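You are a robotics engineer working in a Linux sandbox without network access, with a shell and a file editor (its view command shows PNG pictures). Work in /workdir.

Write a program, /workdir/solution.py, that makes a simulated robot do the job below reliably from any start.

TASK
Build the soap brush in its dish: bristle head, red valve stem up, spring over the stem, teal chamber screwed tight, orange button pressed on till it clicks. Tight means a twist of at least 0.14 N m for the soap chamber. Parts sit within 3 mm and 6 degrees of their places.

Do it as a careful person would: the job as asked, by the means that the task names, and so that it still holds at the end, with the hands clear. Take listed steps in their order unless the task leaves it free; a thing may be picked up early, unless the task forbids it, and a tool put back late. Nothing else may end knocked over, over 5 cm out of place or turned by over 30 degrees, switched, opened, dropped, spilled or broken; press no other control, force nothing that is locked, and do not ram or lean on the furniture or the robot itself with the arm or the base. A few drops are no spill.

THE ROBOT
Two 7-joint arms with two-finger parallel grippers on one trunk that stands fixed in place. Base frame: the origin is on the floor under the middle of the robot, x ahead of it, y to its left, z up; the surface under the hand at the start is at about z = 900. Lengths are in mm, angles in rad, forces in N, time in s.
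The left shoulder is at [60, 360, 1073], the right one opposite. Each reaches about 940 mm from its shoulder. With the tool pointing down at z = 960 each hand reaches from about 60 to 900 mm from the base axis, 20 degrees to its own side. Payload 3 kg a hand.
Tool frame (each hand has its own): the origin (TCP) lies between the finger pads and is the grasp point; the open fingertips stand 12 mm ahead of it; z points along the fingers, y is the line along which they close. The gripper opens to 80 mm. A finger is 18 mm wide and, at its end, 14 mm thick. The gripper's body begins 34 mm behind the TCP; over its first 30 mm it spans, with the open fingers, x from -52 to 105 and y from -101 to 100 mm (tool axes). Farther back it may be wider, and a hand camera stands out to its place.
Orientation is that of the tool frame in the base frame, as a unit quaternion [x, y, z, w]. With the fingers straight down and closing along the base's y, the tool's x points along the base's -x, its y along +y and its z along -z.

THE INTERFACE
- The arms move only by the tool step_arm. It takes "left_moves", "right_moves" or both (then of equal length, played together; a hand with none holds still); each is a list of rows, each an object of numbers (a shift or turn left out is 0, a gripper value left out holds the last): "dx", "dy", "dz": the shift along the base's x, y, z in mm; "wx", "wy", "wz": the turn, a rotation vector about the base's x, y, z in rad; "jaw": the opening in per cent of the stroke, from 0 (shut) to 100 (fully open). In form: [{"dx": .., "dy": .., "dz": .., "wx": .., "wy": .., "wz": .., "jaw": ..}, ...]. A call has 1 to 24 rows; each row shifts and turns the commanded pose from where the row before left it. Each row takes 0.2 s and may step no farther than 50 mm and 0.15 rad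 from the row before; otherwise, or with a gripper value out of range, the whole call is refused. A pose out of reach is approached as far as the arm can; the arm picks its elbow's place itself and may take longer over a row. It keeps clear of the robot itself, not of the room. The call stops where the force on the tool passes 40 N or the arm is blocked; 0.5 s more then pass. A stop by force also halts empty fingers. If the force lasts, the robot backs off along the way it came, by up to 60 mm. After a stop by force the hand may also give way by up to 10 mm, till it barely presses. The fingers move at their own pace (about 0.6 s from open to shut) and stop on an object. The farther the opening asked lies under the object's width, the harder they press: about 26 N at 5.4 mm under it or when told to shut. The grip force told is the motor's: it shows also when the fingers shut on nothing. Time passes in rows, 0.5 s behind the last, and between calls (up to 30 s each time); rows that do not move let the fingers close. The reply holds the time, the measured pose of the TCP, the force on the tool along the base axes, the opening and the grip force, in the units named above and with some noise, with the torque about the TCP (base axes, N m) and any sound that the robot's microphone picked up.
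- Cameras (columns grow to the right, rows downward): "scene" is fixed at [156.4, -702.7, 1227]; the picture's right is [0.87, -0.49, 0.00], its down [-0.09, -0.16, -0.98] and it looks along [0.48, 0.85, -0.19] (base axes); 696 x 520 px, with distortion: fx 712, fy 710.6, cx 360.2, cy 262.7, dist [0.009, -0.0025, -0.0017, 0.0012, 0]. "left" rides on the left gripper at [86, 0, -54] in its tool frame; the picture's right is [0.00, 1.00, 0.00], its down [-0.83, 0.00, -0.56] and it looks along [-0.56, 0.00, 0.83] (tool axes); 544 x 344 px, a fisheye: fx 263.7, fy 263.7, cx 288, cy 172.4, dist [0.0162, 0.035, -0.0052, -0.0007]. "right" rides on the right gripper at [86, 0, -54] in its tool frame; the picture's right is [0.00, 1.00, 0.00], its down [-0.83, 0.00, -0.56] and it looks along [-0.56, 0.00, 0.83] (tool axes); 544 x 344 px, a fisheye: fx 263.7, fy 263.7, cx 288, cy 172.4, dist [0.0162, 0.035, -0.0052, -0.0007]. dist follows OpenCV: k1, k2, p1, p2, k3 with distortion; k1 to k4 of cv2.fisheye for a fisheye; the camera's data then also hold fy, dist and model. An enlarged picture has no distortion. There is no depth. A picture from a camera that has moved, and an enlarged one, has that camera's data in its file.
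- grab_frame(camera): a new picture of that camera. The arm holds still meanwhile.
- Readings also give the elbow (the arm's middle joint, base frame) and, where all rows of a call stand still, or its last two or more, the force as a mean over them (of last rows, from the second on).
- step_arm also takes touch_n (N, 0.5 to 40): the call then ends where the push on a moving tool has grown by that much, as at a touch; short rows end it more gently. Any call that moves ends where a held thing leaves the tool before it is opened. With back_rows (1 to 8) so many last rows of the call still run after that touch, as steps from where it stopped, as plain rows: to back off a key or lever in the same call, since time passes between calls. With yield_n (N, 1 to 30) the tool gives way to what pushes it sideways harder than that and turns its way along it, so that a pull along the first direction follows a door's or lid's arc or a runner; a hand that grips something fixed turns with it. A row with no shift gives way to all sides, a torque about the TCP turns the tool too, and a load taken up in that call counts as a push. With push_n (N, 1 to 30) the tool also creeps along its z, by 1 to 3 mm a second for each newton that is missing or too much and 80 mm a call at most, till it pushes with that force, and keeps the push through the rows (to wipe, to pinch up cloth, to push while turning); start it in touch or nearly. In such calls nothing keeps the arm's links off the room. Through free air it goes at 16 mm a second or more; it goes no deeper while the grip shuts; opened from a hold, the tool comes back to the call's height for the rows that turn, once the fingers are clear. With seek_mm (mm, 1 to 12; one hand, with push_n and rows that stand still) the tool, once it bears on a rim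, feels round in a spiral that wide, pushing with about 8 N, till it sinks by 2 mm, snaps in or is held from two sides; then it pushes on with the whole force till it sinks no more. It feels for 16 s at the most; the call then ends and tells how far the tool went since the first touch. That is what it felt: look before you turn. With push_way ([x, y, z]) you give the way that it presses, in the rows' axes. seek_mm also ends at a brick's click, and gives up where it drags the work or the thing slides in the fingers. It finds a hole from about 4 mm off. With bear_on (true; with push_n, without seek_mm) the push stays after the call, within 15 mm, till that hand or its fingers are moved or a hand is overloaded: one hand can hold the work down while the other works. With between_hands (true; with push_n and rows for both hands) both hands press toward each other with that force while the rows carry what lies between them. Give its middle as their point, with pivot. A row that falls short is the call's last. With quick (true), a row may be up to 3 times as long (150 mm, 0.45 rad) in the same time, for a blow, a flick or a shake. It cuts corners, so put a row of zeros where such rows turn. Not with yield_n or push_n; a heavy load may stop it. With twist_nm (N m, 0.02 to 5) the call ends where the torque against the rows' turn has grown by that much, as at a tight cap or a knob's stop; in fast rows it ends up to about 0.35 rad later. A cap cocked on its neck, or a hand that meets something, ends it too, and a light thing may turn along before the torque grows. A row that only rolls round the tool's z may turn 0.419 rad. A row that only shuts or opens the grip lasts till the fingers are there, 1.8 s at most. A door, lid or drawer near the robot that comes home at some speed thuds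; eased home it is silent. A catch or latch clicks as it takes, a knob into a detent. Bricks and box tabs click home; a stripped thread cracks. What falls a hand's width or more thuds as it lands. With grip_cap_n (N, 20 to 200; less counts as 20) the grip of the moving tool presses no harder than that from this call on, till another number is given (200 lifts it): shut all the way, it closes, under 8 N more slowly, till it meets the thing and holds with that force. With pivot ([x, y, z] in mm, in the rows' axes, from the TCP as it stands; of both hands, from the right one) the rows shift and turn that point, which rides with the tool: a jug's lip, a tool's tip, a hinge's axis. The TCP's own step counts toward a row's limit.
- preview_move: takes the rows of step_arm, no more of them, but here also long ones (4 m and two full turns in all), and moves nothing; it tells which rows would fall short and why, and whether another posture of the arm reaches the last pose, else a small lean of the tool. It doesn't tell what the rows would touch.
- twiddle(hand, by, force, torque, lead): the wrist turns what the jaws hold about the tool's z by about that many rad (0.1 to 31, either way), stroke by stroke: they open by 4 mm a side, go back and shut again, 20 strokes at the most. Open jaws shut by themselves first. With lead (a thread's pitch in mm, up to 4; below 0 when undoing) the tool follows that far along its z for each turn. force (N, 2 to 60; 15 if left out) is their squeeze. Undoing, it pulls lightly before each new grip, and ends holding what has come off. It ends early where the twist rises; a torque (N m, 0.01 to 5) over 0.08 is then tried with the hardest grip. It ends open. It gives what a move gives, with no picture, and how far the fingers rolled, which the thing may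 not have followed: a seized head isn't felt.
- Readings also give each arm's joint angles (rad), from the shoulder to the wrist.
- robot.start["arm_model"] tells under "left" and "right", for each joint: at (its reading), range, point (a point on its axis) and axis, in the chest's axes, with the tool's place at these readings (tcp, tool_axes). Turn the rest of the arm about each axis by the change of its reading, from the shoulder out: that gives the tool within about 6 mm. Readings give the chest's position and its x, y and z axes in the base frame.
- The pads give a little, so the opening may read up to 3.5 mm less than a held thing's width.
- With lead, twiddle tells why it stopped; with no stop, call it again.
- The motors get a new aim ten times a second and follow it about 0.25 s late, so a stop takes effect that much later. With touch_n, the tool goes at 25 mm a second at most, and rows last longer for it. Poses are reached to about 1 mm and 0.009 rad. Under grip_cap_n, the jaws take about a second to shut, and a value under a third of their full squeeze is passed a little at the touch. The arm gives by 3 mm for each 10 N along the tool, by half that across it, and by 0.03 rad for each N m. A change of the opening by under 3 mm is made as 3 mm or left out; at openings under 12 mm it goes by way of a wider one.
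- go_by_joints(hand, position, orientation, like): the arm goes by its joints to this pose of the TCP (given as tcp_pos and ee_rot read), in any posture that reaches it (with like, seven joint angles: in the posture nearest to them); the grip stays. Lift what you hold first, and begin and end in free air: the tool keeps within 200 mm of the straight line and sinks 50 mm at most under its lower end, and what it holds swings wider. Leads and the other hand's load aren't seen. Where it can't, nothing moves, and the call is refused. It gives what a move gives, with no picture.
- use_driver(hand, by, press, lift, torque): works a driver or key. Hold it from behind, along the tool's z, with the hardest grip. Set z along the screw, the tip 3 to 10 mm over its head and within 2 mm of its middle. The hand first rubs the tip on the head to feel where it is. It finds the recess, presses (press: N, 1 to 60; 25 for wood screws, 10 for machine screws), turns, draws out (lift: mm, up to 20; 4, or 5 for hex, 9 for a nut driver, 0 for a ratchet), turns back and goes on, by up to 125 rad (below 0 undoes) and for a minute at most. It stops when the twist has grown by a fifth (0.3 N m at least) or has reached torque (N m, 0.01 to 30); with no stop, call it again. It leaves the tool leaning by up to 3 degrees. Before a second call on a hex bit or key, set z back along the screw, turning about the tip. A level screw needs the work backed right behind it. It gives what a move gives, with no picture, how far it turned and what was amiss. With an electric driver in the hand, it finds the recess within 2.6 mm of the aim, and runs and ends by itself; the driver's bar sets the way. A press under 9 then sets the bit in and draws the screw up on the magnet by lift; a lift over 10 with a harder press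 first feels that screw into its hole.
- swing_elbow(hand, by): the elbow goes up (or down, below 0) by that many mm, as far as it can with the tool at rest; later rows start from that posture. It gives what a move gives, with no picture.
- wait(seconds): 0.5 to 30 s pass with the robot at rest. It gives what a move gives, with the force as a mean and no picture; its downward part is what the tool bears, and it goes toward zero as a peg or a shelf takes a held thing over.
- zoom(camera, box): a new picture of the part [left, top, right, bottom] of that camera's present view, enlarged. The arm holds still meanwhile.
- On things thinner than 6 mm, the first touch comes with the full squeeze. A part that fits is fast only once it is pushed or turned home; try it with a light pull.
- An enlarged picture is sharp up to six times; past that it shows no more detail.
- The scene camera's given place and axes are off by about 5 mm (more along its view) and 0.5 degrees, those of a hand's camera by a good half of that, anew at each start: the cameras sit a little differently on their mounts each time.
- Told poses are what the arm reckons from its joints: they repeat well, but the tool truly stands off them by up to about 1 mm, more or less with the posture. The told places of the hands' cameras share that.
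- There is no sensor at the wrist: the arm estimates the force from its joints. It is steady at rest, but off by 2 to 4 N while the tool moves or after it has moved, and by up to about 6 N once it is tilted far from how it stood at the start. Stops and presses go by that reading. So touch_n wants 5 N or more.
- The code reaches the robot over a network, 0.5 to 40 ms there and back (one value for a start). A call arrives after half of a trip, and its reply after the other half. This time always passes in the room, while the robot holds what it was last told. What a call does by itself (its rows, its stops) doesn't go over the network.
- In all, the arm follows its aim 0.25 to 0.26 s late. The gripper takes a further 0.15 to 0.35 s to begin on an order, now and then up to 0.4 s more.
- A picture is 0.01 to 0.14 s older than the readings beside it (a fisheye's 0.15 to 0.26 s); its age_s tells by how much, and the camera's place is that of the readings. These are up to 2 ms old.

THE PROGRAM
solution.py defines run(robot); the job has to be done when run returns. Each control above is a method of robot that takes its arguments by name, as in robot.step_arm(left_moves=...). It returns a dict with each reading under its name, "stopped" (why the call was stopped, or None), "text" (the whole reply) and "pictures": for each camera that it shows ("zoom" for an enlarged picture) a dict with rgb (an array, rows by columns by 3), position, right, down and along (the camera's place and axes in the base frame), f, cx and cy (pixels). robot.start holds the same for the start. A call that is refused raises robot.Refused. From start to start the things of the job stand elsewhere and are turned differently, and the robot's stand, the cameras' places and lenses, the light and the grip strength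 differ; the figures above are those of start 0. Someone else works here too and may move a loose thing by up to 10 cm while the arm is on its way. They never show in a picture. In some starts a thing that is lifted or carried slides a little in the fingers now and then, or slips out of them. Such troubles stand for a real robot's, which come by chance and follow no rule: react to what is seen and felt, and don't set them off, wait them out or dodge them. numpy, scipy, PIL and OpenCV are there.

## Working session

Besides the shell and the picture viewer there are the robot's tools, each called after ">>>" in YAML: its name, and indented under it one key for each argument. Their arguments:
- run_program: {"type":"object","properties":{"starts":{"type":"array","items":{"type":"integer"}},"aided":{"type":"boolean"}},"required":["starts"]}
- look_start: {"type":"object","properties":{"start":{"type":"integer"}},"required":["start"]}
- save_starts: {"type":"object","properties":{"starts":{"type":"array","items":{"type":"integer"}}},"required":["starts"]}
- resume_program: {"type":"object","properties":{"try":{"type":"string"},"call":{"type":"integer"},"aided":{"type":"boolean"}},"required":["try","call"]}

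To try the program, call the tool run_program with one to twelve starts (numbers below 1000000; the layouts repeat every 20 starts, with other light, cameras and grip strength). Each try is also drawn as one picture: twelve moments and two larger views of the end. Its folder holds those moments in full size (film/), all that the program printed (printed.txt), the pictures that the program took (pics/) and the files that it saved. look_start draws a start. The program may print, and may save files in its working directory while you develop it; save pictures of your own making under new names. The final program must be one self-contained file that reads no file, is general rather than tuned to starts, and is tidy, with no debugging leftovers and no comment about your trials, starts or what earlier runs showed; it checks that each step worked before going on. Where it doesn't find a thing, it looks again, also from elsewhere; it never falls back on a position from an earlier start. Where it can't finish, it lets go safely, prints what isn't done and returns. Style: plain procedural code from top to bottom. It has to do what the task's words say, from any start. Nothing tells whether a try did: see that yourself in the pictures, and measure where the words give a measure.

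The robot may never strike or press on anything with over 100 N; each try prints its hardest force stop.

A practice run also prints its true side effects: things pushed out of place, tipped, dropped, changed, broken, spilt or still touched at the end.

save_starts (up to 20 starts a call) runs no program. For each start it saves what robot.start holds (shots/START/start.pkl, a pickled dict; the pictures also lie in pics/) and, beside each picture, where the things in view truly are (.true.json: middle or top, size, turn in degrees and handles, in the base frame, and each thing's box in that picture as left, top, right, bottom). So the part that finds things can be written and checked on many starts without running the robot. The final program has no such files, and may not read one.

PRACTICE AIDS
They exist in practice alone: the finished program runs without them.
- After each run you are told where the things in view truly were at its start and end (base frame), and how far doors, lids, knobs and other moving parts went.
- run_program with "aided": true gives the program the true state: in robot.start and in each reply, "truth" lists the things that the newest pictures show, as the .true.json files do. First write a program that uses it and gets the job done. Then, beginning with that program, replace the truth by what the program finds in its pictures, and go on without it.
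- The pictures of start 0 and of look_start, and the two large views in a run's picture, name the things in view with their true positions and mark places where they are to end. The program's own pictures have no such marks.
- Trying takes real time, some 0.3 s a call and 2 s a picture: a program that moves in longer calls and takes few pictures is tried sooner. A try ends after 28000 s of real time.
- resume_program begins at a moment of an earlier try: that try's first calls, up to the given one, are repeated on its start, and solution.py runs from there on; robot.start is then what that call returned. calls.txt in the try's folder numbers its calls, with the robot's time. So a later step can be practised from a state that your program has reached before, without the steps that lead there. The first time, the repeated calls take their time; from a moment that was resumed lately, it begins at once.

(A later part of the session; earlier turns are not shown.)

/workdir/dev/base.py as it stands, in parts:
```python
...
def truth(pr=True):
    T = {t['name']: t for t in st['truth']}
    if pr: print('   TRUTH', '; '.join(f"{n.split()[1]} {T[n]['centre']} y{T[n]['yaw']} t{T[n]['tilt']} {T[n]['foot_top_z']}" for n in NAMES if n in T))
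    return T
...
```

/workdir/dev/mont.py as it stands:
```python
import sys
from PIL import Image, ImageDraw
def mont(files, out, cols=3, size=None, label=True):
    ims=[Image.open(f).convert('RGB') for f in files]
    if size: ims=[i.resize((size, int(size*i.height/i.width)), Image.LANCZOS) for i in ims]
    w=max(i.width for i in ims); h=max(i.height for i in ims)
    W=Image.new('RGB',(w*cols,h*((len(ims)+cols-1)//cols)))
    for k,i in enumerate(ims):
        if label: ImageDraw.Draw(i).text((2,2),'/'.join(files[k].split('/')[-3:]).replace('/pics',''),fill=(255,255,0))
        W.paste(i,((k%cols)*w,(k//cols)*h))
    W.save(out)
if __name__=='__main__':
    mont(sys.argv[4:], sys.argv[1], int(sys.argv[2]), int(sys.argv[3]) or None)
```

```bash
cd /workdir
python3 dev/mont.py /tmp/a.png 3 0 runs/003_start1/pics/078_zoom.png runs/003_start1/pics/086_zoom.png runs/003_start1/pics/102_zoom.png; python3 - <<'EOF'
from PIL import Image
a=Image.open('/workdir/runs/002_start1/pics/004_zoom.png').crop((290,140,420,300)).resize((442,544),Image.LANCZOS)
b=Image.open('/tmp/a.png'); W=Image.new('RGB',(b.width+442,544)); W.paste(b,(0,0)); W.paste(a,(b.width,0)); W.save('/tmp/a.png')
EOF
cat runs/003_start1/pics/086_zoom.json
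```

```text
{"position": [548.3, 66.4, 1093.6], "right": [0.7112, 0.703, 0.0016], "down": [0.5805, -0.5885, 0.5628], "along": [0.3966, -0.3993, -0.8266], "f": 754.1, "cx": 275.3, "cy": -61.0, "age_s": 0.235}
```

View /tmp/a.png

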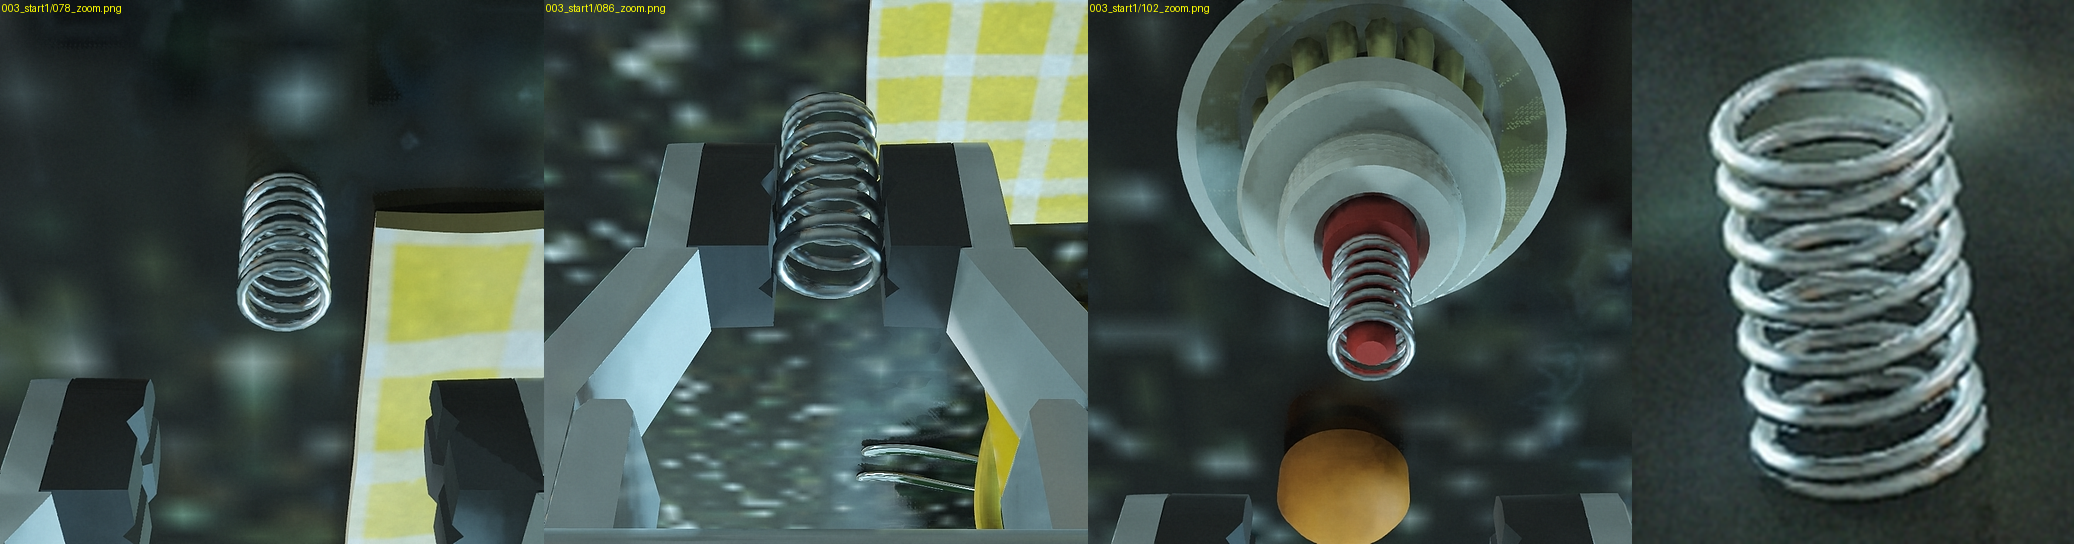

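```bash
cd /workdir && cat dev/base.py && cat dev/geo.py && cat dev/mont.py && cat dev/e1.py && ls runs shots dev
```

```text
import numpy as np, pickle
from scipy.spatial.transform import Rotation as Rot
np.set_printoptions(precision=2, suppress=True)
st = {}
RB = [None]
def proj(p, X):
    d = np.asarray(X, float) - p['position']
    x, y, z = d @ p['right'], d @ p['down'], d @ p['along']
    if p.get('model') == 'fisheye':
        r = np.hypot(x, y); th = np.arctan2(r, z); k = p['dist']
        td = th * (1 + k[0]*th**2 + k[1]*th**4 + k[2]*th**6 + k[3]*th**8)
        return p['cx'] + p['f']*td*x/r, p['cy'] + p['f']*td*y/r
    return p['cx'] + p['f']*x/z, p['cy'] + p['f']*y/z
DOWN = Rot.from_quat([0, 1, 0, 0])
def show(h, r, tag=''):
    known = ('clock','left','right','chest')
    extra = [l for l in r['text'].split('\n') if not l.startswith(known)]
    R = Rot.from_quat(r[h+'_ee_rot'])*DOWN.inv()
    print(tag, 't', r['clock'], r[h+'_tcp_pos'], np.degrees(R.as_rotvec()), 'F', r[h+'_ft_force'], 'T', r[h+'_wrist_torque'], 'o', r[h+'_opening'], r[h+'_grip_force'], r['stopped'], extra)
def call(name, h, tag='', **kw):
    r = getattr(RB[0], name)(**kw); st.update(r); show(h, r, tag or name); return r
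def rows(h, rr, tag='', **kw):
    return call('step_arm', h, tag, **{h+'_moves': rr}, **kw)
def go(h, p, R=None, jaw=None, step=40, tag='go', **kw):
    p0 = np.array(st[h+'_tcp_pos']); R0 = Rot.from_quat(st[h+'_ee_rot'])
    w = (R*R0.inv()).as_rotvec() if R is not None else np.zeros(3)
    d = np.array(p)-p0
    n = int(max(1, np.ceil(np.linalg.norm(d)/step), np.ceil(np.linalg.norm(w)/0.14)))
    row = dict(dx=d[0]/n, dy=d[1]/n, dz=d[2]/n, wx=w[0]/n, wy=w[1]/n, wz=w[2]/n)
    if jaw is not None: row['jaw'] = jaw/0.8
    return rows(h, [row]*n, tag+str(np.round(p,1)), **kw)
def jaw(h, mm, **kw):
    return rows(h, [dict(jaw=mm/0.8)], 'jaw', **kw)
def zoomat(cam, X, half=80):
    r = RB[0].grab_frame(camera=cam); p = r['pictures'][cam]
    u, v = proj(p, X); H, W = p['rgb'].shape[:2]
    r = RB[0].zoom(camera=cam, box=[int(max(0,u-half)), int(max(0,v-half)), int(min(W,u+half)), int(min(H,v+half))])
    st.update(r)
    return r
NAMES = ['brush dish','bristle head','brush valve','valve spring','soap chamber','push button']
def truth(pr=True):
    T = {t['name']: t for t in st['truth']}
    if pr: print('   TRUTH', '; '.join(f"{n.split()[1]} {T[n]['centre']} y{T[n]['yaw']} t{T[n]['tilt']} {T[n]['foot_top_z']}" for n in NAMES if n in T))
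    return T
def yaw(d): return Rot.from_euler('z', d, degrees=True)*DOWN
def pos(h): return np.array(st[h+'_tcp_pos'])
import numpy as np, json, cv2
from scipy import ndimage as ndi, optimize as opt
def load(path):
    p = json.load(open(path.replace('.png', '.json')))
    for k in ('position','right','down','along'): p[k] = np.array(p[k], float)
    p['rgb'] = cv2.imread(path)[:, :, ::-1].copy()
    return p
def proj(p, X):
    d = np.asarray(X, float) - p['position']
    x, y, z = d @ p['right'], d @ p['down'], d @ p['along']
    return np.stack([p['cx'] + p['f']*x/z, p['cy'] + p['f']*y/z], -1)
def circ(c, r, z, a):
    return np.stack([c[0]+r*np.cos(a), c[1]+r*np.sin(a), np.full_like(a, c[2]+z)], -1)
import sys
from PIL import Image, ImageDraw
def mont(files, out, cols=3, size=None, label=True):
    ims=[Image.open(f).convert('RGB') for f in files]
    if size: ims=[i.resize((size, int(size*i.height/i.width)), Image.LANCZOS) for i in ims]
    w=max(i.width for i in ims); h=max(i.height for i in ims)
    W=Image.new('RGB',(w*cols,h*((len(ims)+cols-1)//cols)))
    for k,i in enumerate(ims):
        if label: ImageDraw.Draw(i).text((2,2),'/'.join(files[k].split('/')[-3:]).replace('/pics',''),fill=(255,255,0))
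        W.paste(i,((k%cols)*w,(k//cols)*h))
    W.save(out)
if __name__=='__main__':
    mont(sys.argv[4:], sys.argv[1], int(sys.argv[2]), int(sys.argv[3]) or None)
def run(robot):
    RB[0] = robot; st.update(robot.start); T = truth()
    h = 'left'
    go('right', [400, -400, 1200])
    D = np.array(T['brush dish']['centre'])
    def pick(n, z, w, R, cap=None):
        c = np.array(T[n]['centre'])
        go(h, [*pos(h)[:2], 1040]); go(h, [c[0], c[1], 1040], R, jaw=min(80, w+20))
        go(h, [c[0], c[1], z+35], R); go(h, [c[0], c[1], z+35], R); go(h, [c[0], c[1], z+35], R)
        zoomat(h, c)
        go(h, [c[0], c[1], z], R, step=12); go(h, [c[0], c[1], z], R)
        jaw(h, 0); zoomat(h, c); truth()
        go(h, [c[0], c[1], 1040], R)
        zoomat(h, pos(h)); zoomat('scene', pos(h), 58); truth()
    def place(z, R, w, **kw):
        go(h, [D[0], D[1], 1040], R); go(h, [D[0], D[1], z+30], R); go(h, [D[0], D[1], z+30], R)
        zoomat(h, pos(h)-[0,0,25]);  zoomat('scene', pos(h)-[0,0,25], 58); truth()
        go(h, [D[0], D[1], z-10], R, step=3, touch_n=6)
        zoomat('scene', pos(h)-[0,0,25], 58); truth()
        if w:
            jaw(h, w); go(h, pos(h)+[0,0,50], R); zoomat(h, pos(h)-[0,0,70]); zoomat('scene', pos(h)-[0,0,60], 58); truth()
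    R = yaw(0)
    pick('bristle head', 934, 60, R); place(937, R, 80)
    pick('brush valve', 937, 18, R); place(937+35, R, 30)
    pick('valve spring', 921, 15, yaw(-45)); place(921+53, yaw(-45), 30)
    pick('soap chamber', 932, 60, R); place(932+49, R, None)
dev:
base.py
e1.py
e2.py
geo.py
meas.py
mont.py

runs:
002_start1
003_start1
004_start1
005_start1
006_start1
007_start1
008_start1
009_start1
010_start1
011_start1
012_start1
013_start1
014_start1

shots:
0
1
10
11
12
13
14
15
16
17
18
19
2
3
4
5
6
7
8
9
```

```bash
cd /workdir && ls runs/003*/pics | head -80; cat runs/003*/printed.txt | head -80; cat runs/003*/pics/010_zoom.json 2>/dev/null | head -50; ls shots/1 shots/1/pics
```

```text
000_left.json
000_left.png
000_right.json
000_right.png
000_scene.json
000_scene.png
008_left.json
008_left.png
009_zoom.json
009_zoom.png
013_left.json
013_left.png
014_zoom.json
014_zoom.png
017_left.json
017_left.png
018_zoom.json
018_zoom.png
019_scene.json
019_scene.png
020_zoom.json
020_zoom.png
024_left.json
024_left.png
025_zoom.json
025_zoom.png
026_scene.json
026_scene.png
027_zoom.json
027_zoom.png
029_scene.json
029_scene.png
030_zoom.json
030_zoom.png
033_left.json
033_left.png
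034_zoom.json
034_zoom.png
035_scene.json
035_scene.png
036_zoom.json
036_zoom.png
043_left.json
043_left.png
044_zoom.json
044_zoom.png
048_left.json
048_left.png
049_zoom.json
049_zoom.png
051_left.json
051_left.png
052_zoom.json
052_zoom.png
053_scene.json
053_scene.png
054_zoom.json
054_zoom.png
058_left.json
058_left.png
059_zoom.json
059_zoom.png
060_scene.json
060_scene.png
061_zoom.json
061_zoom.png
063_scene.json
063_scene.png
064_zoom.json
064_zoom.png
067_left.json
067_left.png
068_zoom.json
068_zoom.png
069_scene.json
069_scene.png
070_zoom.json
070_zoom.png
077_left.json
077_left.png
   TRUTH dish [434.0, 64.0, 908.0] y136.0 t0 [900.0, 916.0]; head [352.0, 139.0, 923.0] y-10.0 t0 [900.0, 946.0]; valve [528.0, 94.0, 922.0] y-121.0 t0 [900.0, 944.0]; spring [609.0, 5.0, 912.0] y-18.0 t0 [900.0, 924.0]; chamber [539.0, -137.0, 926.0] y-112.0 t0 [900.0, 952.0]; button [510.0, -23.0, 912.0] y55.0 t0 [900.0, 923.0]
go[ 400 -400 1200] t 1.8 [399.3, -400.0, 1199.7] [ 0.11 -0.23  0.  ] F [0.9, 0.5, 0.4] T [-0.14, 0.14, -0.01] o 79.9 0.1 None []
go[ 443.6  196.4 1040. ] t 3.1 [443.6, 196.0, 1040.6] [ 0.11  0.11 -0.11] F [1.5, 0.5, -0.3] T [-0.19, 0.31, 0.17] o 79.9 0.1 None []
go[ 352.  139. 1040.] t 4.2 [352.0, 139.1, 1039.6] [ 0.23 -0.23 -0.11] F [1.0, 0.6, -2.1] T [-0.08, 0.12, 0.13] o 79.9 0.1 None []
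go[352. 139. 969.] t 5.1 [351.9, 139.2, 968.7] [-0.23  0.11  0.46] F [1.4, -1.1, -0.5] T [0.16, 0.19, 0.15] o 79.9 0.1 None []
go[352. 139. 969.] t 5.8 [352.1, 139.1, 968.9] [-0.23  0.   -0.23] F [2.4, -0.6, 0.0] T [0.06, 0.3, 0.12] o 79.9 0.2 None []
go[352. 139. 969.] t 6.5 [352.1, 139.1, 968.8] [ 0.34  0.34 -0.23] F [1.8, -0.4, 0.0] T [0.08, 0.27, 0.1] o 79.9 0.0 None []
go[352. 139. 934.] t 7.7 [352.3, 139.1, 935.0] [ 0.   -0.46 -0.11] F [1.9, 1.2, -0.1] T [-0.14, 0.14, 0.25] o 79.9 0.0 None []
go[352. 139. 934.] t 8.4 [351.8, 138.9, 933.5] [-0.23  0.11  0.34] F [1.1, 1.6, -1.0] T [-0.16, 0.07, 0.13] o 79.9 0.1 None []
jaw t 10.0 [351.9, 138.9, 933.5] [-0.23  0.11  0.34] F [1.2, 1.7, -1.0] T [-0.16, 0.09, 0.12] o 52.1 24.7 None []
   TRUTH dish [434.0, 64.0, 908.0] y136.0 t0 [900.0, 916.0]; head [352.0, 139.0, 923.0] y-10.0 t0 [900.0, 946.0]; valve [528.0, 94.0, 922.0] y-121.0 t0 [900.0, 944.0]; spring [609.0, 5.0, 912.0] y-18.0 t0 [900.0, 924.0]; chamber [539.0, -137.0, 926.0] y-112.0 t0 [900.0, 952.0]; button [510.0, -23.0, 912.0] y55.0 t0 [900.0, 923.0]
go[ 352.  139. 1040.] t 11.2 [351.6, 138.8, 1039.6] [ 0.23  0.11 -0.23] F [1.3, 1.5, -2.0] T [-0.36, 0.19, 0.11] o 52.1 25.6 None []
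   TRUTH dish [434.0, 64.0, 908.0] y136.0 t0 [900.0, 916.0]; head [351.0, 139.0, 1029.0] y-11.0 t0 [1006.0, 1052.0]; valve [528.0, 94.0, 922.0] y-121.0 t0 [900.0, 944.0]; spring [609.0, 5.0, 912.0] y-18.0 t0 [900.0, 924.0]; chamber [539.0, -137.0, 926.0] y-112.0 t0 [900.0, 952.0]; button [510.0, -23.0, 912.0] y55.0 t0 [900.0, 923.0]
go[ 434.   64. 1040.] t 12.4 [433.9, 64.2, 1040.6] [ 0.   -0.11  0.23] F [0.4, 0.7, -0.9] T [-0.07, 0.0, 0.22] o 52.1 24.8 None []
go[434.  64. 967.] t 13.3 [434.2, 63.7, 966.3] [ 0.   -0.11  0.23] F [0.7, 1.8, -1.8] T [-0.26, 0.09, 0.11] o 52.1 25.2 None []
go[434.  64. 967.] t 14.0 [434.1, 63.7, 967.5] [ 0.   -0.11 -0.34] F [1.3, 2.0, -2.1] T [-0.3, 0.14, 0.09] o 52.1 24.8 None []
   TRUTH dish [434.0, 64.0, 908.0] y136.0 t0 [900.0, 916.0]; head [434.0, 64.0, 957.0] y-11.0 t0 [934.0, 980.0]; valve [528.0, 94.0, 922.0] y-121.0 t0 [900.0, 944.0]; spring [609.0, 5.0, 912.0] y-18.0 t0 [900.0, 924.0]; chamber [539.0, -137.0, 926.0] y-112.0 t0 [900.0, 952.0]; button [510.0, -23.0, 912.0] y55.0 t0 [900.0, 923.0]
go[434.  64. 927.] t 17.1 [434.2, 63.9, 938.6] [ 0.    0.   -0.34] F [1.0, 1.0, -0.9] T [-0.09, 0.12, 0.1] o 52.1 24.9 stopped in row 13 (left hand): the force on the tool changed by as much as was asked; the commanded pose now lies on the row's line, as far along as the tool got ["stopped in row 13 (left hand): the force on the tool changed by as much as was asked; the commanded pose now lies on the row's line, as far along as the tool got"]
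   TRUTH dish [434.0, 64.0, 908.0] y136.0 t0 [900.0, 916.0]; head [435.0, 64.0, 928.0] y-11.0 t0 [905.0, 951.0]; valve [528.0, 94.0, 922.0] y-121.0 t0 [900.0, 944.0]; spring [609.0, 5.0, 912.0] y-18.0 t0 [900.0, 924.0]; chamber [539.0, -137.0, 926.0] y-112.0 t0 [900.0, 952.0]; button [510.0, -23.0, 912.0] y55.0 t0 [900.0, 923.0]
jaw t 18.5 [434.0, 63.8, 938.7] [-0.23  0.23  0.11] F [0.3, 1.2, -1.3] T [-0.11, -0.02, 0.07] o 79.9 0.1 None []
go[434.   63.8 988.7] t 19.4 [433.7, 64.2, 988.2] [ 0.23  0.34 -0.46] F [0.4, 0.2, -1.1] T [-0.08, 0.0, 0.1] o 79.9 0.2 None []
   TRUTH dish [434.0, 64.0, 908.0] y136.0 t0 [900.0, 916.0]; head [434.0, 64.0, 928.0] y-10.0 t0 [905.0, 951.0]; valve [528.0, 94.0, 922.0] y-121.0 t0 [900.0, 944.0]; spring [609.0, 5.0, 912.0] y-18.0 t0 [900.0, 924.0]; chamber [539.0, -137.0, 926.0] y-112.0 t0 [900.0, 952.0]; button [510.0, -23.0, 912.0] y55.0 t0 [900.0, 923.0]
go[ 433.7   64.2 1040. ] t 20.6 [433.9, 64.3, 1039.9] [ 0.11  0.   -0.34] F [1.2, 1.6, -0.8] T [-0.2, 0.18, 0.09] o 79.9 0.2 None []
go[ 528.   94. 1040.] t 22.2 [528.3, 94.1, 1040.6] [ 0.23  0.11 -0.11] F [-0.6, 1.0, -0.9] T [-0.11, 0.02, 0.08] o 37.8 0.0 None []
go[528.  94. 972.] t 23.1 [528.3, 93.9, 971.6] [-0.23  0.    0.34] F [-0.4, 2.0, -1.7] T [-0.27, -0.06, 0.24] o 37.8 0.0 None []
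go[528.  94. 972.] t 23.9 [527.6, 93.5, 971.5] [-0.34  0.   -0.11] F [2.3, 1.5, -1.5] T [-0.2, 0.21, 0.16] o 37.8 0.0 None []
go[528.  94. 972.] t 24.6 [528.3, 94.1, 972.6] [ 0.46 -0.23 -0.11] F [1.3, 2.0, -0.9] T [-0.31, 0.1, 0.16] o 37.8 0.1 None []
go[528.  94. 937.] t 25.7 [527.7, 94.4, 937.0] [ 0.23  0.23 -0.11] F [1.1, 0.9, -0.4] T [-0.21, 0.13, 0.29] o 37.8 0.0 None []
go[528.  94. 937.] t 26.5 [528.6, 94.0, 936.8] [-0.23  0.    0.46] F [-0.2, 0.9, 0.1] T [-0.24, -0.07, 0.22] o 37.8 0.0 None []
jaw t 27.6 [528.4, 94.1, 936.7] [-0.23  0.    0.46] F [0.5, 0.4, 1.4] T [-0.16, -0.01, 0.16] o 7.3 24.3 None []
   TRUTH dish [434.0, 64.0, 908.0] y136.0 t0 [900.0, 916.0]; head [434.0, 64.0, 928.0] y-10.0 t0 [905.0, 951.0]; valve [528.0, 94.0, 922.0] y-121.0 t0 [900.0, 944.0]; spring [609.0, 5.0, 912.0] y-18.0 t0 [900.0, 924.0]; chamber [539.0, -137.0, 926.0] y-112.0 t0 [900.0, 952.0]; button [510.0, -23.0, 912.0] y55.0 t0 [900.0, 923.0]
go[ 528.   94. 1040.] t 28.7 [528.0, 94.4, 1040.0] [ 0.11  0.11 -0.11] F [1.3, 0.3, -1.4] T [-0.02, 0.35, 0.18] o 7.3 24.7 None []
   TRUTH dish [434.0, 64.0, 908.0] y136.0 t0 [900.0, 916.0]; head [434.0, 64.0, 928.0] y-10.0 t0 [905.0, 951.0]; valve [527.0, 95.0, 1026.0] y-122.0 t0 [1004.0, 1048.0]; spring [609.0, 5.0, 912.0] y-18.0 t0 [900.0, 924.0]; chamber [539.0, -137.0, 926.0] y-112.0 t0 [900.0, 952.0]; button [510.0, -23.0, 912.0] y55.0 t0 [900.0, 923.0]
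go[ 434.   64. 1040.] t 30.1 [433.5, 63.7, 1039.9] [0.11 0.   0.  ] F [2.5, 0.9, -2.2] T [-0.18, 0.34, 0.19] o 7.3 25.2 None []
go[ 434.   64. 1002.] t 30.8 [434.4, 63.6, 1003.0] [-0.46 -0.34 -0.11] F [0.1, 1.0, 0.3] T [-0.19, 0.06, 0.08] o 7.3 25.2 None []
go[ 434.   64. 1002.] t 31.5 [433.9, 64.1, 1000.8] [ 0.11  0.   -0.11] F [-0.9, 0.3, -0.5] T [-0.11, -0.05, 0.08] o 7.3 24.7 None []
   TRUTH dish [434.0, 64.0, 908.0] y136.0 t0 [900.0, 916.0]; head [434.0, 64.0, 928.0] y-10.0 t0 [905.0, 951.0]; valve [433.0, 64.0, 986.0] y-122.0 t0 [964.0, 1008.0]; spring [609.0, 5.0, 912.0] y-18.0 t0 [900.0, 924.0]; chamber [539.0, -137.0, 926.0] y-112.0 t0 [900.0, 952.0]; button [510.0, -23.0, 912.0] y55.0 t0 [900.0, 923.0]
go[434.  64. 962.] t 34.3 [434.4, 63.9, 975.5] [ 0.11  0.   -0.11] F [3.4, 1.1, -0.4] T [-0.27, 0.42, 0.12] o 7.3 25.0 stopped in row 11 (left hand): the force on the tool changed by as much as was asked; the commanded pose now lies on the row's line, as far along as the tool got ["stopped in row 11 (left hand): the force on the tool changed by as much as was asked; the commanded pose now lies on the row's line, as far along as the tool got"]
   TRUTH dish [434.0, 64.0, 908.0] y136.0 t0 [900.0, 916.0]; head [434.0, 64.0, 928.0] y-10.0 t0 [905.0, 951.0]; valve [434.0, 64.0, 961.0] y-122.0 t0 [939.0, 983.0]; spring [609.0, 5.0, 912.0] y-18.0 t0 [900.0, 924.0]; chamber [539.0, -137.0, 926.0] y-112.0 t0 [900.0, 952.0]; button [510.0, -23.0, 912.0] y55.0 t0 [900.0, 923.0]
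jaw t 35.3 [433.8, 64.7, 975.4] [ 0.11  0.   -0.11] F [2.9, 1.8, -1.9] T [-0.35, 0.41, 0.14] o 30.5 0.0 None []
go[ 433.8   64.7 1025.4] t 36.2 [434.3, 64.6, 1025.2] [ 0.11 -0.11  0.34] F [-0.4, 0.6, -1.9] T [-0.19, -0.09, 0.18] o 30.5 0.0 None []
   TRUTH dish [434.0, 64.0, 908.0] y136.0 t0 [900.0, 916.0]; head [434.0, 64.0, 928.0] y-10.0 t0 [905.0, 951.0]; valve [434.0, 64.0, 961.0] y-122.0 t0 [939.0, 983.0]; spring [609.0, 5.0, 912.0] y-18.0 t0 [900.0, 924.0]; chamber [539.0, -137.0, 926.0] y-112.0 t0 [900.0, 952.0]; button [510.0, -23.0, 912.0] y55.0 t0 [900.0, 923.0]
go[ 434.3   64.6 1040. ] t 37.0 [434.0, 64.8, 1039.6] [0.   0.   0.34] F [1.5, 1.0, -1.7] T [-0.25, 0.16, 0.19] o 30.5 0.0 None []
go[ 609.    5. 1040.] t 38.9 [609.6, 4.3, 1040.5] [  0.     0.   -45.03] F [0.6, 1.2, -1.3] T [-0.13, 0.13, 0.09] o 35.4 0.1 None []
go[609.   5. 956.] t 40.0 [608.6, 4.8, 956.2] [  0.     0.   -45.03] F [0.6, 0.4, -0.4] T [-0.21, 0.26, 0.18] o 35.4 0.1 None []
go[609.   5. 956.] t 40.7 [608.6, 4.8, 956.3] [  0.     0.12 -44.92] F [1.0, 1.1, -1.0] T [-0.29, 0.27, 0.18] o 35.4 0.1 None []
go[609.   5. 956.] t 41.4 [610.1, 5.6, 955.2] [  0.     0.12 -44.92] F [1.4, 0.9, -0.2] T [-0.19, 0.34, 0.12] o 35.4 0.0 None []
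go[609.   5. 921.] t 42.6 [608.3, 4.2, 921.4] [  0.     0.12 -45.03] F [1.2, 1.5, -1.0] T [-0.16, 0.11, -0.01] o 35.4 0.0 None []
go[609.   5. 921.] t 43.3 [608.9, 5.8, 921.3] [  0.     0.12 -44.92] F [1.2, 2.2, -2.2] T [-0.26, 0.07, -0.01] o 35.4 0.0 None []
jaw t 44.4 [608.8, 5.8, 921.3] [  0.     0.12 -44.92] F [1.2, 2.2, -2.1] T [-0.24, 0.07, -0.02] o 14.3 25.2 None []
   TRUTH dish [434.0, 64.0, 908.0] y136.0 t0 [900.0, 916.0]; head [434.0, 64.0, 928.0] y-10.0 t0 [905.0, 951.0]; valve [434.0, 64.0, 961.0] y-122.0 t0 [939.0, 983.0]; spring [610.0, 6.0, 912.0] y-19.0 t1 [900.0, 924.0]; chamber [539.0, -137.0, 926.0] y-112.0 t0 [900.0, 952.0]; button [510.0, -23.0, 912.0] y55.0 t0 [900.0, 923.0]
go[ 609.    5. 1040.] t 45.5 [608.5, 5.1, 1039.6] [  0.    -0.12 -45.39] F [2.1, 1.4, -1.0] T [-0.25, 0.32, 0.15] o 14.3 24.9 None []
   TRUTH dish [434.0, 64.0, 908.0] y136.0 t0 [900.0, 916.0]; head [434.0, 64.0, 928.0] y-10.0 t0 [905.0, 951.0]; valve [434.0, 64.0, 961.0] y-122.0 t0 [939.0, 983.0]; spring [610.0, 5.0, 1030.0] y-19.0 t1 [1018.0, 1043.0]; chamber [539.0, -137.0, 926.0] y-112.0 t0 [900.0, 952.0]; button [510.0, -23.0, 912.0] y55.0 t0 [900.0, 923.0]
go[ 434.   64. 1040.] t 47.3 [434.6, 64.0, 1039.8] [  0.24  -0.12 -44.67] F [1.6, 0.9, -1.1] T [0.07, 0.28, 0.17] o 14.3 25.2 None []
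go[ 434.   64. 1004.] t 48.0 [434.6, 63.4, 1004.6] [ -0.12   0.   -45.28] F [1.2, 1.6, -1.2] T [-0.08, 0.12, 0.19] o 14.3 24.8 None []
go[ 434.   64. 1004.] t 48.7 [433.5, 64.7, 1003.6] [ -0.24   0.12 -44.77] F [1.4, 0.9, -0.1] T [0.01, 0.17, 0.15] o 14.3 25.0 None []
   TRUTH dish [434.0, 64.0, 908.0] y136.0 t0 [900.0, 916.0]; head [434.0, 64.0, 928.0] y-10.0 t0 [905.0, 951.0]; valve [434.0, 64.0, 961.0] y-122.0 t0 [939.0, 983.0]; spring [435.0, 65.0, 994.0] y-19.0 t1 [982.0, 1007.0]; chamber [539.0, -137.0, 926.0] y-112.0 t0 [900.0, 952.0]; button [510.0, -23.0, 912.0] y55.0 t0 [900.0, 923.0]
go[434.  64. 964.] t 51.8 [434.0, 63.3, 978.0] [  0.    -0.12 -45.03] F [0.9, 0.7, -1.0] T [0.03, 0.01, 0.28] o 14.0 25.3 stopped in row 12 (left hand): the force on the tool changed by as much as was asked; the commanded pose now lies on the row's line, as far along as the tool got ["stopped in row 12 (left hand): the force on the tool changed by as much as was asked; the commanded pose now lies on the row's line, as far along as the tool got"]
   TRUTH dish [434.0, 64.0, 908.0] y136.0 t0 [900.0, 916.0]; head [434.0, 64.0, 928.0] y-10.0 t0 [905.0, 951.0]; valve [434.0, 64.0, 961.0] y-122.0 t1 [939.0, 983.0]; spring [435.0, 63.0, 969.0] y-19.0 t1 [957.0, 981.0]; chamber [539.0, -137.0, 926.0] y-112.0 t0 [900.0, 952.0]; button [510.0, -23.0, 912.0] y55.0 t0 [900.0, 923.0]
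jaw t 52.9 [434.0, 63.3, 977.9] [  0.    -0.12 -45.03] F [0.9, 0.8, -2.1] T [0.04, 0.02, 0.28] o 30.0 0.0 None []
go[ 434.    63.3 1027.9] t 53.9 [433.4, 63.4, 1028.4] [  0.    -0.24 -45.03] F [0.7, 1.4, -1.2] T [-0.18, 0.09, 0.14] o 30.0 0.1 None []
   TRUTH dish [434.0, 64.0, 908.0] y136.0 t0 [900.0, 916.0]; head [434.0, 64.0, 928.0] y-10.0 t0 [905.0, 951.0]; valve [434.0, 64.0, 961.0] y-122.0 t0 [939.0, 983.0]; spring [435.0, 63.0, 969.0] y-19.0 t0 [957.0, 981.0]; chamber [539.0, -137.0, 926.0] y-112.0 t0 [900.0, 952.0]; button [510.0, -23.0, 912.0] y55.0 t0 [900.0, 923.0]
go[ 433.4   63.4 1040. ] t 54.7 [433.6, 63.4, 1038.4] [  0.    -0.12 -45.03] F [1.2, 1.4, -0.6] T [-0.22, 0.22, 0.08] o 30.0 0.1 None []
go[ 539. -137. 1040.] t 56.4 [539.7, -137.0, 1041.6] [0.   0.   0.11] F [0.7, 1.6, -0.6] T [-0.25, 0.21, 0.18] o 79.9 0.0 None []
go[ 539. -137.  967.] t 57.3 [538.3, -137.1, 967.0] [-0.11  0.   -0.11] F [-0.6, 1.5, -1.3] T [-0.16, 0.14, 0.32] o 79.9 0.1 None []
go[ 539. -137.  967.] t 58.0 [539.3, -136.8, 966.9] [ 0.11  0.23 -0.11] F [0.2, 0.7, -1.2] T [-0.13, 0.17, 0.25] o 79.9 0.1 None []
go[ 539. -137.  967.] t 58.7 [539.2, -136.8, 966.9] [ 0.11  0.23 -0.11] F [0.2, 0.8, -1.2] T [-0.14, 0.16, 0.26] o 79.9 0.2 None []
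go[ 539. -137.  932.] t 59.9 [537.6, -137.1, 931.7] [-0.11 -0.46 -0.11] F [2.2, 2.0, 0.4] T [-0.17, 0.41, 0.23] o 79.9 0.1 None []
go[ 539. -137.  932.] t 60.6 [539.9, -137.3, 932.2] [0.11 0.34 0.46] F [0.2, 2.2, 0.9] T [-0.08, 0.16, 0.17] o 79.9 0.1 None []
jaw t 62.2 [539.8, -137.3, 932.0] [0.11 0.34 0.46] F [0.5, 2.5, 0.7] T [-0.12, 0.19, 0.16] o 51.6 24.1 None []
   TRUTH dish [434.0, 64.0, 908.0] y136.0 t0 [900.0, 916.0]; head [434.0, 64.0, 928.0] y-10.0 t0 [905.0, 951.0]; valve [434.0, 64.0, 961.0] y-122.0 t0 [939.0, 983.0]; spring [435.0, 63.0, 969.0] y-19.0 t0 [957.0, 981.0]; chamber [539.0, -137.0, 926.0] y-112.0 t0 [900.0, 952.0]; button [510.0, -23.0, 912.0] y55.0 t0 [900.0, 923.0]
go[ 539. -137. 1040.] t 63.4 [538.8, -137.3, 1039.8] [ 0.11 -0.34 -0.11] F [0.9, 0.8, -1.8] T [-0.07, 0.12, 0.04] o 51.6 24.9 None []
   TRUTH dish [434.0, 64.0, 908.0] y136.0 t0 [900.0, 916.0]; head [434.0, 64.0, 928.0] y-10.0 t0 [905.0, 951.0]; valve [434.0, 64.0, 961.0] y-122.0 t0 [939.0, 983.0]; spring [435.0, 63.0, 969.0] y-19.0 t0 [957.0, 981.0]; chamber [538.0, -137.0, 1034.0] y-112.0 t1 [1007.0, 1060.0]; button [510.0, -23.0, 912.0] y55.0 t0 [900.0, 923.0]
go[ 434.   64. 1040.] t 65.2 [433.5, 64.8, 1039.1] [-0.23  0.   -0.11] F [0.8, -0.4, -0.8] T [-0.13, 0.26, 0.1] o 51.6 25.5 None []
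go[ 434.   64. 1011.] t 65.9 [434.1, 64.1, 1012.5] [-0.23 -0.11 -0.23] F [0.9, 0.6, -0.9] T [-0.08, 0.19, 0.09] o 51.6 25.2 None []
go[ 434.   64. 1011.] t 66.6 [434.2, 63.8, 1010.5] [0.23 0.23 0.34] F [-1.4, 0.7, -1.4] T [-0.1, -0.02, 0.12] o 51.6 25.2 None []
   TRUTH dish [434.0, 64.0, 908.0] y136.0 t0 [900.0, 916.0]; head [434.0, 64.0, 928.0] y-10.0 t0 [905.0, 951.0]; valve [434.0, 64.0, 961.0] y-122.0 t0 [939.0, 983.0]; spring [435.0, 63.0, 969.0] y-19.0 t0 [957.0, 981.0]; chamber [434.0, 64.0, 1005.0] y-112.0 t0 [979.0, 1031.0]; button [510.0, -23.0, 912.0] y55.0 t0 [900.0, 923.0]
go[434.  64. 971.] t 70.1 [435.0, 63.6, 977.1] [-0.11  0.   -0.23] F [1.1, 0.5, -0.3] T [-0.14, 0.14, 0.14] o 51.6 25.0 stopped in row 14 (left hand): the force on the tool changed by as much as was asked; the commanded pose now lies on the row's line, as far along as the tool got ["stopped in row 14 (left hand): the force on the tool changed by as much as was asked; the commanded pose now lies on the row's line, as far along as the tool got"]
   TRUTH dish [434.0, 64.0, 908.0] y136.0 t0 [900.0, 916.0]; head [434.0, 63.0, 928.0] y-10.0 t0 [905.0, 951.0]; valve [434.0, 63.0, 961.0] y-122.0 t0 [939.0, 983.0]; spring [435.0, 63.0, 969.0] y-19.0 t0 [957.0, 981.0]; chamber [434.0, 64.0, 971.0] y-112.0 t0 [945.0, 997.0]; button [510.0, -23.0, 912.0] y55.0 t0 [900.0, 923.0]
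shots/1:
pics
start.pkl

shots/1/pics:
000_left.json
000_left.png
000_left.true.json
000_right.json
000_right.png
000_right.true.json
000_scene.json
000_scene.png
000_scene.true.json
```

```bash
cd /workdir && P=runs/003_start1/pics; python3 dev/mont.py /tmp/a.png 4 400 $P/009_zoom.png $P/014_zoom.png $P/018_zoom.png $P/025_zoom.png $P/034_zoom.png $P/044_zoom.png $P/052_zoom.png $P/059_zoom.png $P/068_zoom.png $P/078_zoom.png $P/086_zoom.png $P/093_zoom.png 2>&1 | tail -1; ls $P | grep zoom.png | tr '\n' ' '; cat $P/009_zoom.json; cat $P/008_left.json
```

```text
009_zoom.png 014_zoom.png 018_zoom.png 020_zoom.png 025_zoom.png 027_zoom.png 030_zoom.png 034_zoom.png 036_zoom.png 044_zoom.png 049_zoom.png 052_zoom.png 054_zoom.png 059_zoom.png 061_zoom.png 064_zoom.png 068_zoom.png 070_zoom.png 078_zoom.png 083_zoom.png 086_zoom.png 088_zoom.png 093_zoom.png 095_zoom.png 098_zoom.png 102_zoom.png 104_zoom.png 111_zoom.png 117_zoom.png 120_zoom.png 122_zoom.png 127_zoom.png 129_zoom.png 132_zoom.png {"position": [266.4, 139.0, 1023.4], "right": [0.0027, 1.0, 0.0051], "down": [0.8296, -0.0051, 0.5584], "along": [0.5584, 0.0028, -0.8296], "f": 822.7, "cx": 275.3, "cy": 167.4, "age_s": 0.223}{"position": [266.4, 139.0, 1023.4], "right": [0.0027, 1.0, 0.0051], "down": [0.8296, -0.0051, 0.5584], "along": [0.5584, 0.0028, -0.8296], "f": 263.7, "cx": 288.0, "cy": 172.4, "fy": 263.7, "dist": [0.0162, 0.035, -0.0052, -0.0007], "model": "fisheye", "age_s": 0.213}
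```

```bash
cd /workdir && python3 dev/mont.py /tmp/b.png 3 544 shots/{0,1,2,5,9,18}/pics/000_left.png  shots/{0,1,2,5,9,18}/pics/000_right.png
```

```text
(no output)
```

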